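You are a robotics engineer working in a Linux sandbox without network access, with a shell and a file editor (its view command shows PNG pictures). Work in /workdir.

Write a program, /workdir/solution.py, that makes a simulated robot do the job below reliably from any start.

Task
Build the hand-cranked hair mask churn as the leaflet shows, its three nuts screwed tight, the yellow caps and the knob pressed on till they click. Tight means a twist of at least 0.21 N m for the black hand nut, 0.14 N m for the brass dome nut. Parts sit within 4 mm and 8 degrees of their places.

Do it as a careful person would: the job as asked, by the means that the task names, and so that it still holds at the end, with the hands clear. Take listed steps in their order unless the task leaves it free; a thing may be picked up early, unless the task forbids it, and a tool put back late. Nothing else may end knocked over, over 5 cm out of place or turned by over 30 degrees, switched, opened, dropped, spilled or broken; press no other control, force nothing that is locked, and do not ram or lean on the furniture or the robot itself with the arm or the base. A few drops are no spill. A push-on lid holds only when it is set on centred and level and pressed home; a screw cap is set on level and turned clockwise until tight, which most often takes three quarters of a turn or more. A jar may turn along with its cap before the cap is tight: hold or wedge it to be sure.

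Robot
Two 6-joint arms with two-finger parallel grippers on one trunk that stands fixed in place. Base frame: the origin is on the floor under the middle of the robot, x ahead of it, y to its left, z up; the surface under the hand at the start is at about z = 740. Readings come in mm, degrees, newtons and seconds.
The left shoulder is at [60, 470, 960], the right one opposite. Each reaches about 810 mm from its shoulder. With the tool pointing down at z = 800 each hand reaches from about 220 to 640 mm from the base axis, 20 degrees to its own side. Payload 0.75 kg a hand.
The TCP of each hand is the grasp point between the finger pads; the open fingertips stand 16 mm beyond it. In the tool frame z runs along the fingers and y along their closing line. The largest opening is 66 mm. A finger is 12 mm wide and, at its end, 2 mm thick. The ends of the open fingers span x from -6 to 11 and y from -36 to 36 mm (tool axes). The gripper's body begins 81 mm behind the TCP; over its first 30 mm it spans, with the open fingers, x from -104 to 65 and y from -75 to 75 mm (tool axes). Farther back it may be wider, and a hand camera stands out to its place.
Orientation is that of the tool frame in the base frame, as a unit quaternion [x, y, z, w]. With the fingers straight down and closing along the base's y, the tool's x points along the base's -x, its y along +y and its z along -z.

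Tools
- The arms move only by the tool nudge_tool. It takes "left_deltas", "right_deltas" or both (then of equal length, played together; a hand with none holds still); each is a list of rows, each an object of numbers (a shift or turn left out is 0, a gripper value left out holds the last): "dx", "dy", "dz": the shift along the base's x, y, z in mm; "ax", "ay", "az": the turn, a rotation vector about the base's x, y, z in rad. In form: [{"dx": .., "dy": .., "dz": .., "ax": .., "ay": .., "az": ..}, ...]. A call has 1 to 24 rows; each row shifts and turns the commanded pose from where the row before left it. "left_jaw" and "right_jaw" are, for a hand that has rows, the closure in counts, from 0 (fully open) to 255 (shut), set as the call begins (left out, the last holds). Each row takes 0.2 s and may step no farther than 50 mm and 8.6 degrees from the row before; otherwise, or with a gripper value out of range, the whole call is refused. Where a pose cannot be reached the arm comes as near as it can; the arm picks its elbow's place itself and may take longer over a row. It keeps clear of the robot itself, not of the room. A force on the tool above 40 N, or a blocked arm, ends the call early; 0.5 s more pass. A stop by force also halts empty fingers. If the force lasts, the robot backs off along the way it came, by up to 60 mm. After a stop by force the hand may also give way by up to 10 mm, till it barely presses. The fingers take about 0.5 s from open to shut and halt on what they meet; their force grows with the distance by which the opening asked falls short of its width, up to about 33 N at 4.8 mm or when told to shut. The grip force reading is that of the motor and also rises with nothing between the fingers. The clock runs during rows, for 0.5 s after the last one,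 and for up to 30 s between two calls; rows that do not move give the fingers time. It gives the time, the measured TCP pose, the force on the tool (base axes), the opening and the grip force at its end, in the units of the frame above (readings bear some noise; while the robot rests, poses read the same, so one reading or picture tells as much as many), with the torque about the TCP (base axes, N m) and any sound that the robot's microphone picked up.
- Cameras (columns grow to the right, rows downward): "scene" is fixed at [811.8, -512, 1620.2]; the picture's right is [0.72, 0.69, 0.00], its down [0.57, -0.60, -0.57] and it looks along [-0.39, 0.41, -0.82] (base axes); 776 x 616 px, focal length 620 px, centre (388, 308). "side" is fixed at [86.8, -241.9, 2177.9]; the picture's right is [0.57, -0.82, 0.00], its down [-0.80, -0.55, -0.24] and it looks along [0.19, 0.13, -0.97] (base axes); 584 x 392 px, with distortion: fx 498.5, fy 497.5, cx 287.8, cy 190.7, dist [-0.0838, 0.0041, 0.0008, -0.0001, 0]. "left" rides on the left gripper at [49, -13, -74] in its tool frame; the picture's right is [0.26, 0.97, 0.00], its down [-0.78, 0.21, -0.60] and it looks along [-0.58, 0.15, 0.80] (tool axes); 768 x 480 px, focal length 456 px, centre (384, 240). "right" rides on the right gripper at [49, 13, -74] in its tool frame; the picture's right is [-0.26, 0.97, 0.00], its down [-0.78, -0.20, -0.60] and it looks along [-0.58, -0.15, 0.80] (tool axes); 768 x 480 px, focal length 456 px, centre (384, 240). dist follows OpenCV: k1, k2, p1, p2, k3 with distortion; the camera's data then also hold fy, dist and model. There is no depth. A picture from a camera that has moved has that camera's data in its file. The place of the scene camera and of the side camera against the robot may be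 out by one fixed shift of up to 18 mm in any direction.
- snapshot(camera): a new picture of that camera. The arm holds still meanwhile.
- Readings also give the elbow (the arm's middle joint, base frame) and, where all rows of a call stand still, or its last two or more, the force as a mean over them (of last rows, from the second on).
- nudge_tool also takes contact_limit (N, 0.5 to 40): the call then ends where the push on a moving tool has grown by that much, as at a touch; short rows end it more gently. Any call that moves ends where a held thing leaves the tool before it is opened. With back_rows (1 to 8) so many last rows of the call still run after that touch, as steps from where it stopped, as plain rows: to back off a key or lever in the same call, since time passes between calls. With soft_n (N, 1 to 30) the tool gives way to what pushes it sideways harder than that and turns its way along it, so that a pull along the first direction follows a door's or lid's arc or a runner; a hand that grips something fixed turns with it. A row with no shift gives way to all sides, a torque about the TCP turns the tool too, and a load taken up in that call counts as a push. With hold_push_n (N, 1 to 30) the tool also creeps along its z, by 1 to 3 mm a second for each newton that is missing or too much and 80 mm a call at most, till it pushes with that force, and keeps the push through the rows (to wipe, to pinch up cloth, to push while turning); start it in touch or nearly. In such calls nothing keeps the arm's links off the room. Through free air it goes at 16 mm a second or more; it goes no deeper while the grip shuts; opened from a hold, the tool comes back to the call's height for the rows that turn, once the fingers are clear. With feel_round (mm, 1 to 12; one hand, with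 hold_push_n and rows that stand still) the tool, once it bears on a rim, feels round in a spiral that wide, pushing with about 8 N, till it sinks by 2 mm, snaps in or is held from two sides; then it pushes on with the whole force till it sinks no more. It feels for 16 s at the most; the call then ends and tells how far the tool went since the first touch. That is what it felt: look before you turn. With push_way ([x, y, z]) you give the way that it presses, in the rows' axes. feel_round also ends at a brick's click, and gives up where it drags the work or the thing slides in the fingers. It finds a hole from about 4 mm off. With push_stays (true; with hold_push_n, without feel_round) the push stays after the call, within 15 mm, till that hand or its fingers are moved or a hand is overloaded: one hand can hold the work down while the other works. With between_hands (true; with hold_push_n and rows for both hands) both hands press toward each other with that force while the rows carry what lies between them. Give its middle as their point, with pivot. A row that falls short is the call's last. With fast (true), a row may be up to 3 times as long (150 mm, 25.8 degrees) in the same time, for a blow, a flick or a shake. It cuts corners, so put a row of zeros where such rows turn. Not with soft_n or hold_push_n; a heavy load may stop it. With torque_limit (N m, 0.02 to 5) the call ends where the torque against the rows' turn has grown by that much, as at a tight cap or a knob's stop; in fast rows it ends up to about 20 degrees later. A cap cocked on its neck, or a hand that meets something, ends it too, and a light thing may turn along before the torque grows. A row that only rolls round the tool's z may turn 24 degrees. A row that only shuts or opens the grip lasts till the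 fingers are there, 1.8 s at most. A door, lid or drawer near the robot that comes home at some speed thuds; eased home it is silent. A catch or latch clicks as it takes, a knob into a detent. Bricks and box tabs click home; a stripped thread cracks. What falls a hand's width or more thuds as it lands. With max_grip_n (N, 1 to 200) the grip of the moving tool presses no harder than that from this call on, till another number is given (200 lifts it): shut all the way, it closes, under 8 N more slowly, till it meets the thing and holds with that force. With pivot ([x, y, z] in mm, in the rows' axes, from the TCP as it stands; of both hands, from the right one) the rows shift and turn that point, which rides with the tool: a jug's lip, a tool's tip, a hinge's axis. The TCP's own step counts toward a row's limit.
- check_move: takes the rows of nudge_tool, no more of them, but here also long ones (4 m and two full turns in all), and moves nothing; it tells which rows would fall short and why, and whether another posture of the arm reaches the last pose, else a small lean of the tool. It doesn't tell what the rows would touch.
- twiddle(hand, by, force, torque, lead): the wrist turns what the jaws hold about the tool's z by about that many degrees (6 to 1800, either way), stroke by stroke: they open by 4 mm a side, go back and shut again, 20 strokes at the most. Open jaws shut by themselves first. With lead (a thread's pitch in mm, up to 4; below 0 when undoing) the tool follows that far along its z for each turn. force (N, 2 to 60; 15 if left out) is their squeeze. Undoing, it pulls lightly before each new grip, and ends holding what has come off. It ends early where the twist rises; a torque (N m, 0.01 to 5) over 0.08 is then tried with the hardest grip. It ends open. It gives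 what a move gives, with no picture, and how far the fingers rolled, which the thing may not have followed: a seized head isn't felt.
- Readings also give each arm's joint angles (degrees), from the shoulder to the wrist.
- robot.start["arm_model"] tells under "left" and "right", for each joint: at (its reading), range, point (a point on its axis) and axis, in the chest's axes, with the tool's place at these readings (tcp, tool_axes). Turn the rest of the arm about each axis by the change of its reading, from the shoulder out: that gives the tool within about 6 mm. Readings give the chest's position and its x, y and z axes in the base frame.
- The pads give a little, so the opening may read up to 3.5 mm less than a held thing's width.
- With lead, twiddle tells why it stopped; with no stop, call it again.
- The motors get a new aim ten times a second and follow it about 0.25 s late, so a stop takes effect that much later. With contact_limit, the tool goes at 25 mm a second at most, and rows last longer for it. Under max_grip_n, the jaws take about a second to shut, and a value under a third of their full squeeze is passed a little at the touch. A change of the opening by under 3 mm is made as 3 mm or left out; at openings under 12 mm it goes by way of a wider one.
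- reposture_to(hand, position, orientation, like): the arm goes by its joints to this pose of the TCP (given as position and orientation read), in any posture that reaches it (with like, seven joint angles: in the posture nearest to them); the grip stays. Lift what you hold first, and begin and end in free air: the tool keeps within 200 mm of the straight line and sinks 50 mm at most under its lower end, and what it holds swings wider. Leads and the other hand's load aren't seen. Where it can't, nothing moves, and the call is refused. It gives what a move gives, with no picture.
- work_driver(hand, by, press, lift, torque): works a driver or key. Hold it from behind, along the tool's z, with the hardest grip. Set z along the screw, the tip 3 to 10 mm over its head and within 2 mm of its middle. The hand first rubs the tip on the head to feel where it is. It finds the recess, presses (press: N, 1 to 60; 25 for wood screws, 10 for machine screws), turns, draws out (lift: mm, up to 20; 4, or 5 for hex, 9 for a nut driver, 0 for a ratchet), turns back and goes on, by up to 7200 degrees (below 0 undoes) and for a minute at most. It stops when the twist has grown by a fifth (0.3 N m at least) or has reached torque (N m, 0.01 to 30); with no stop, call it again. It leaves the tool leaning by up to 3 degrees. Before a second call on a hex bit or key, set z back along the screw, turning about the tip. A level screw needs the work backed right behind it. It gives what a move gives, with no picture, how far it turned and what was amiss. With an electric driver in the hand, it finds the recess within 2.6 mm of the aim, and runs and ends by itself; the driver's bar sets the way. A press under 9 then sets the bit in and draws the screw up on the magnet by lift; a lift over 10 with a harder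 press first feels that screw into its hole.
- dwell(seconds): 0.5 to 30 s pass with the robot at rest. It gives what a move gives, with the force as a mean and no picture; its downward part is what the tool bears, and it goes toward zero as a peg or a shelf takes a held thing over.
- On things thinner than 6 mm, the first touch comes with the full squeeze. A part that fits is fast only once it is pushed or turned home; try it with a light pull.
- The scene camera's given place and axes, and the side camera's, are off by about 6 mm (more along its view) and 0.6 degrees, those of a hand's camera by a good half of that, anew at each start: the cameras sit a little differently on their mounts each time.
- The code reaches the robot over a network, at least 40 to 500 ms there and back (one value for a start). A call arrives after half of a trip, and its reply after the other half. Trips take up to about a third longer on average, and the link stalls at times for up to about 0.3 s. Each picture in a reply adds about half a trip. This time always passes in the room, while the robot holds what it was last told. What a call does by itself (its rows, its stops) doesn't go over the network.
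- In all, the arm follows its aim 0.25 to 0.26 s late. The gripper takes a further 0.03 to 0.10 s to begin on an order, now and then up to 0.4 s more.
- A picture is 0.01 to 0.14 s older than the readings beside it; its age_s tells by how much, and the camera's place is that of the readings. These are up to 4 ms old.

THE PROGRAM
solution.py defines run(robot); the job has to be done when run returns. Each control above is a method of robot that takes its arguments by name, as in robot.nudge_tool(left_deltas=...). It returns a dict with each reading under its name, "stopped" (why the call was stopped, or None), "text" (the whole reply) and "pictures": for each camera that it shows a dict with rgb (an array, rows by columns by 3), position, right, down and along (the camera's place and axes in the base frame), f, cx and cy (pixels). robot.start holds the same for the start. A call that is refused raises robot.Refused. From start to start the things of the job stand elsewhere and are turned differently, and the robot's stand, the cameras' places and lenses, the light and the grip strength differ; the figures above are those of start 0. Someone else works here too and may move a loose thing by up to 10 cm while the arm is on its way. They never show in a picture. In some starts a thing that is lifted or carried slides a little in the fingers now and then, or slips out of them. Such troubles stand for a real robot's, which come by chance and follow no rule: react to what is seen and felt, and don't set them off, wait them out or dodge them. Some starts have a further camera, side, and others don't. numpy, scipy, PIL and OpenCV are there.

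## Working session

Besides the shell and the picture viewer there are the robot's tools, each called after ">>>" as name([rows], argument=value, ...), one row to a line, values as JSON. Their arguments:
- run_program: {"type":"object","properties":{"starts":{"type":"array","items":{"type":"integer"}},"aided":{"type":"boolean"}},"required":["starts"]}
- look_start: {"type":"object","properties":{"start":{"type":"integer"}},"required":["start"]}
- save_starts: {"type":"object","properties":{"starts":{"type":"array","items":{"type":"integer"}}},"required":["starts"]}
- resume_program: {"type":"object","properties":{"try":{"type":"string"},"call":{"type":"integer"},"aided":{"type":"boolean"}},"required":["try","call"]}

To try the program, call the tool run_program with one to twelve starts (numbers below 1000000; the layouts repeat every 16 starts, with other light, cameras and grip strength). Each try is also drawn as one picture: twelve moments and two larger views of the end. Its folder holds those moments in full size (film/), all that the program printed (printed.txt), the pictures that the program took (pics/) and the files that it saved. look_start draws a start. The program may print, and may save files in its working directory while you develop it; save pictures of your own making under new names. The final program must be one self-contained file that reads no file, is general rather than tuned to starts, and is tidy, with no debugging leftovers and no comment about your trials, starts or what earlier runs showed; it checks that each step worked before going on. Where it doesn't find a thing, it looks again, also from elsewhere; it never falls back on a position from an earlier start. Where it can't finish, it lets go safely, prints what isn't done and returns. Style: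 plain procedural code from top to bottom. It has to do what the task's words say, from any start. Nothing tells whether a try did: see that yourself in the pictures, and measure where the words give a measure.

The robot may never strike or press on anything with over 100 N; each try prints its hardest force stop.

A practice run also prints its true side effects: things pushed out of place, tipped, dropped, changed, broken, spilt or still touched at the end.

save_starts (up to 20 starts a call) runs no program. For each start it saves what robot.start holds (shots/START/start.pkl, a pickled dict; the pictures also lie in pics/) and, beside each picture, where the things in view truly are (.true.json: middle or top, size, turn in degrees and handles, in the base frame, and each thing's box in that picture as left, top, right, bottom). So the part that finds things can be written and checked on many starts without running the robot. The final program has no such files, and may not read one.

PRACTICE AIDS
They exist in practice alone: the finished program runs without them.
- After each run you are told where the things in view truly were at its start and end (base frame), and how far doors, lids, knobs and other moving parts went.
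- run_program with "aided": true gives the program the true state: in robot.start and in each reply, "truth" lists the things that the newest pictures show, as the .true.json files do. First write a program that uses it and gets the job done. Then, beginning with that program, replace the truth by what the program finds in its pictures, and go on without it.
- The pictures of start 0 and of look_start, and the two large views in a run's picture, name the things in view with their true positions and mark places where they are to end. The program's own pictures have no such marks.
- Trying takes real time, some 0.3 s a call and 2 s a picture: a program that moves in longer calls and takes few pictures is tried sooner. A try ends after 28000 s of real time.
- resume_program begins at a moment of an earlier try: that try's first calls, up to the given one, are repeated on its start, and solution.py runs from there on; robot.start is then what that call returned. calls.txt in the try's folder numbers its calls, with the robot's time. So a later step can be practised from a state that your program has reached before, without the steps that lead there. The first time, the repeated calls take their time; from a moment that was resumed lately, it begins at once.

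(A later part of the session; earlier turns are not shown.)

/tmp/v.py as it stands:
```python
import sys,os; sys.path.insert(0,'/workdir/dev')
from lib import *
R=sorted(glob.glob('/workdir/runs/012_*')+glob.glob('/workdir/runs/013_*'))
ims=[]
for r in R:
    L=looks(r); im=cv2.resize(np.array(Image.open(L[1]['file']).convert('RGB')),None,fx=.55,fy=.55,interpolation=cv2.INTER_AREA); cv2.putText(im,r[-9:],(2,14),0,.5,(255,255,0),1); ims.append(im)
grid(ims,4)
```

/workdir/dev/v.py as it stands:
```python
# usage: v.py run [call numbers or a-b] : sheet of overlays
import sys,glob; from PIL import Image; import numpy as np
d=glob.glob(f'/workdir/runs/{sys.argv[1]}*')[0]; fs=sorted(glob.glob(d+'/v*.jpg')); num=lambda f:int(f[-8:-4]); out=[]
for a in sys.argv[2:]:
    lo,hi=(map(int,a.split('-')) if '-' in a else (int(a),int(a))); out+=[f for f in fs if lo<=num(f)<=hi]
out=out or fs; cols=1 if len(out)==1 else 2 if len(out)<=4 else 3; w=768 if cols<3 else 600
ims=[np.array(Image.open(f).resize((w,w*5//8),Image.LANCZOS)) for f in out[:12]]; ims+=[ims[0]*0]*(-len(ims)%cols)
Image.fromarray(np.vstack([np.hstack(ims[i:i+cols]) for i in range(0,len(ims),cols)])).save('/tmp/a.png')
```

```bash
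cd /workdir; for r in 026_start1 026_start2 025_start1 025_start2; do echo $r; grep -E "^[0-9]+ (part|churn)" runs/$r/log.txt | sed -E 's/ +/ /g; s/ at .*//' | cut -c1-90 | grep -v "nut 2" | awk '{printf "%s | ", $0} NR%2==0{print ""}' | head -24; echo; done 2>/dev/null | head -60
```

```text
026_start1
49 churn 0.67 [-0.6 0.2 0.5] [-0. -0. -0.1] z 0.3 | 55 churn 0.74 [ 1. -0.9 -1. ] [-0.1 -0.1 0.1] z -0.8 | 
67 churn 0.7 [-1.3 1.1 0.7] [ 0.1 0.1 -0.2] z -0.0 | 70 churn 0.76 [ 0.9 -0.8 -0.5] [-0. -0.1 0.2] z -0.5 | 
74 part pot True 0.86 [-0.8 0.6 -0. ] [0.1 0.2 0. ] | 81 churn 0.63 [0.4 1.1 0.5] [ 0. -0. -0.] z -0.0 | 
87 churn 0.6 [-0.3 0. -0. ] [-0. 0. 0.] z -0.1 | 93 churn 0.75 [ 0.6 -0.7 -0.5] [ 0.2 0.2 -0.3] z -0.5 | 
93 part pot True 0.82 [-0. 0.2 0. ] [ 0.1 0. -0. ] | 97 part bar True 0.78 [ 0.1 0.3 -0. ] [-0.3 0.1 -0.1] | 
106 churn 0.81 [ 0.3 0. -0.3] [-0.1 -0. 0. ] z -0.8 | 106 part pot True 0.88 [-0. -0. 0.] [0. 0. 0.] | 
111 churn 0.86 [-0.6 -0.1 0.1] [-0. 0. -0.1] z -0.7 | 118 churn 0.58 [ 1.1 -1.3 -0.4] [-0.2 -0. 0.2] z -1.0 | 
118 part bar True 0.81 [1.3 0.1 1.1] [ 0.1 -0.3 -0.3] | 121 part paddle True 0.67 [-0.1 0.4 0.1] [ 0.1 -0.4 0.3] | 
129 churn 0.68 [ 0. -0.2 0.2] [-0. 0. -0.2] z -0.8 | 129 part bar True 0.79 [-0.1 -0.1 0.1] [ 0. -0. 0.1] | 
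135 churn 0.81 [-0.8 0.1 -0.2] [ 0. 0. -0.1] z -1.0 | 142 churn 0.55 [ 1.6 0.5 -0.1] [ 0. -0. -0.2] z -1.2 | 
142 part paddle True 0.6 [ 0.5 -0.3 -0.2] [-0.2 -0.2 -1.4] | 145 part paddle 2 True 0.66 [-0.3 0.2 0.2] [0. 0. 0.1] | 
155 churn 0.56 [-1.7 0.1 0.4] [0.2 0.2 0.3] z -0.8 | 155 part bar True 0.62 [1.8 0.1 0.1] [-0. -0. -0.8] | 
158 churn 0.5 [-0.2 0.2 0.6] [ 0. 0. -0.1] z -0.2 | 165 churn 0.53 [ 0.7 0.1 -0.5] [-0.1 -0.1 0.5] z -0.6 | 
165 part paddle 2 True 0.63 [-0.4 0.4 0.5] [-0.2 -0.2 -0.1] | 167 part sleeve 2 True 0.89 [ 0.2 -0. -0.1] [-0.1 0.2 -0. ] | 
185 part sleeve 2 True 0.9 [ 0.1 -0.2 -0.6] [-0.2 -0. -0. ] | 193 churn 0.49 [0.1 0.3 0. ] [-0.1 -0. -0.6] z -0.6 | 
197 churn 0.48 [ 0.2 0.1 -0.1] [-0. -0. -0.] z -0.7 | 203 churn 0.61 [-0.3 -0.1 -0.3] [ 0.1 -0.1 0.1] z -1.1 | 
203 part sleeve 2 True 0.88 [-0.6 -0.5 0.2] [-0.3 0.2 0. ] | 206 part sleeve True 0.89 [-0. -0.1 0.1] [0. 0.2 0. ] | 
215 churn 0.58 [-0.5 -0.5 0.5] [0. 0.1 0.6] z -0.6 | 221 churn 0.52 [0.9 0. 0.4] [ 0. -0. 0.] z -0.2 | 
233 churn 0.51 [-0.1 0.8 -0.9] [-0.1 -0. 0.5] z -1.1 | 233 part sleeve True 0.86 [-0.7 0.4 0.4] [ 0.1 0.1 -0. ] | 
236 part bridge True 0.86 [ 0.5 0.6 -0.2] [ 0. -0. 0.1] | 245 churn 0.51 [ 1. -0.4 0.5] [-0. -0.1 0.3] z -0.6 | 
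250 churn 0.28 [0. 0. 0.] [0. 0. 0.] z -0.6 | 262 churn 0.53 [-1.5 0.2 0. ] [ 0.1 -0.1 -0.5] z -0.5 | 
262 part bridge True 0.86 [-0.9 0.8 0.2] [0.1 0.3 0.7] | 274 churn 0.63 [ 0.3 -0.4 0.3] [ 0. -0.1 -0.2] z -0.3 | 
279 churn 0.76 [-0.4 0.2 0.2] [0. 0. 0.] z -0.1 | 285 churn 0.16 [0. 0. 0.] [0. 0. 0.] z -0.1 | 

026_start2
49 churn 0.69 [-0.6 0.7 -0.5] [ 0. -0. -0.] z -0.5 | 57 churn 0.75 [ 0.7 -1.1 0.3] [-0.1 -0.1 0. ] z -0.1 | 
70 churn 0.69 [ 0.3 1.2 -0. ] [ 0.1 -0. -0.1] z -0.2 | 73 churn 0.75 [ 0.1 -0.9 -0.3] [-0.1 0.1 -0.1] z -0.4 | 
76 part pot True 0.88 [-0.1 0.4 0.2] [ 0. 0.1 -0. ] | 83 churn 0.72 [-0.9 1.3 0.1] [0.1 0. 0. ] z -0.3 | 
88 churn 0.68 [ 0.7 -0.4 0.3] [-0. -0. 0.1] z -0.0 | 94 churn 0.64 [0.4 0.4 0.4] [-0.1 -0. -0.2] z 0.3 | 
94 part pot True 0.77 [ 0.4 -0.4 -0.2] [ 0.2 0.2 -0. ] | 97 part bar True 0.78 [-0.4 0.2 -0.7] [-0.1 -0.1 -0.1] | 
106 churn 0.83 [ 1.2 -0.1 -1.2] [0.1 0. 0.6] z -0.9 | 106 part pot True 0.84 [-0.1 0. 0.1] [-0. 0. 0.] | 
112 churn 0.36 [0. 0. 0.] [0. 0. 0.] z -0.9 | 126 churn 0.59 [-1.2 -1.7 0.8] [ 0. -0.1 -0.2] z -0.1 | 
126 part bar True 0.76 [ 2.5 -0.7 0.1] [-0.2 -0.2 0.1] | 130 part paddle 2 True 0.66 [-0.9 -0.5 -0.1] [0. 0.1 0.1] | 
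137 churn 0.71 [ 0. 0.8 -0.6] [ 0.1 0. -0.1] z -0.6 | 137 part bar True 0.67 [ 0.1 -0.1 -0. ] [-0. -0. 0.3] | 
141 churn 0.85 [ 0.1 -0.7 0.3] [ 0. -0. -0.] z -0.3 | 149 churn 0.48 [-0.1 0.5 -0.4] [ 0. 0.1 -0. ] z -0.8 | 
149 part paddle 2 True 0.57 [1.5 1.3 1.5] [-0.5 0.5 1. ] | 153 part paddle True 0.73 [-0.2 -0.8 0.3] [-0.2 -0.1 0.1] | 
162 churn 0.57 [ 0.3 -0. -0.5] [-0. -0.1 0.1] z -1.3 | 162 part bar True 0.62 [2.8 0.3 0. ] [-0. 0. -1.4] | 
166 churn 0.65 [-0.1 -0.6 0.9] [-0. 0. 0.1] z -0.4 | 174 churn 0.54 [-0.6 0.2 0.3] [-0.1 0.1 -0.2] z -0.1 | 
174 part paddle True 0.6 [-0.3 0.4 0.2] [ 0. -0.2 0.8] | 176 part sleeve True 0.92 [-0.3 -0.2 -0.1] [-0.1 0.2 -0. ] | 
194 part sleeve True 0.95 [-0. -0.2 0.1] [-0.1 -0.1 0. ] | 202 churn 0.66 [ 0.7 0.2 -1. ] [ 0. -0.1 0.1] z -1.1 | 
207 churn 0.63 [0.9 0.4 0.7] [ 0. -0. -0.] z -0.4 | 215 churn 0.65 [-0.9 0.1 0.5] [ 0.2 0.1 -0. ] z 0.1 | 
215 part sleeve True 0.88 [-0.3 -0.5 -0.1] [-0.4 0.1 0. ] | 219 part sleeve 2 True 0.94 [-0.3 -0. 0.1] [0. 0.2 0. ] | 
228 churn 0.62 [-0.4 -0.6 -1.1] [-0.1 -0. 0.4] z -1.0 | 231 churn 0.64 [-0.7 -0. 0.2] [ 0. 0. -0.2] z -0.8 | 
238 churn 0.52 [-0.4 1.3 1.2] [-0.2 -0.2 -0.4] z 0.4 | 238 part sleeve 2 True 0.89 [-0. 0.2 -0.4] [ 0.1 0.3 -0. ] | 
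241 part bridge True 0.85 [-0.1 0.8 -0.2] [ 0.1 0. -0. ] | 250 churn 0.42 [ 0. 0. -0.4] [ 0.1 0.2 -0. ] z 0.0 | 
257 churn 0.37 [0. 0. 0.] [0. 0. 0.] z 0.0 | 276 churn 0.68 [0. 0. 0.] [-0. -0. 0.] z 0.0 | 
283 churn 0.27 [0. 0. 0.] [0. 0. 0.] z 0.0 | 304 churn 0.46 [ 0.5 -0.1 -0.8] [-0.1 0.1 1.1] z -0.8 | 
304 part bridge True 0.85 [-1. 2.2 0.2] [ 0.1 -0.2 1.4] | 307 churn 0.57 [-0.5 -0.1 0.6] [ 0.2 -0.2 -0.3] z -0.2 | 
312 churn 0.54 [-0.4 -1.5 -0.1] [-0.2 0.3 0.3] z -0.3 | 325 churn 0.58 [ 0.6 1. -0.2] [ 0.2 -0.3 -0.5] z -0.5 | 

025_start1

025_start2
```

```bash
cd /workdir; python3 dev/v.py 026_start2 238 250 257 276 283 304 112 149 162
```

```text
(no output)
```

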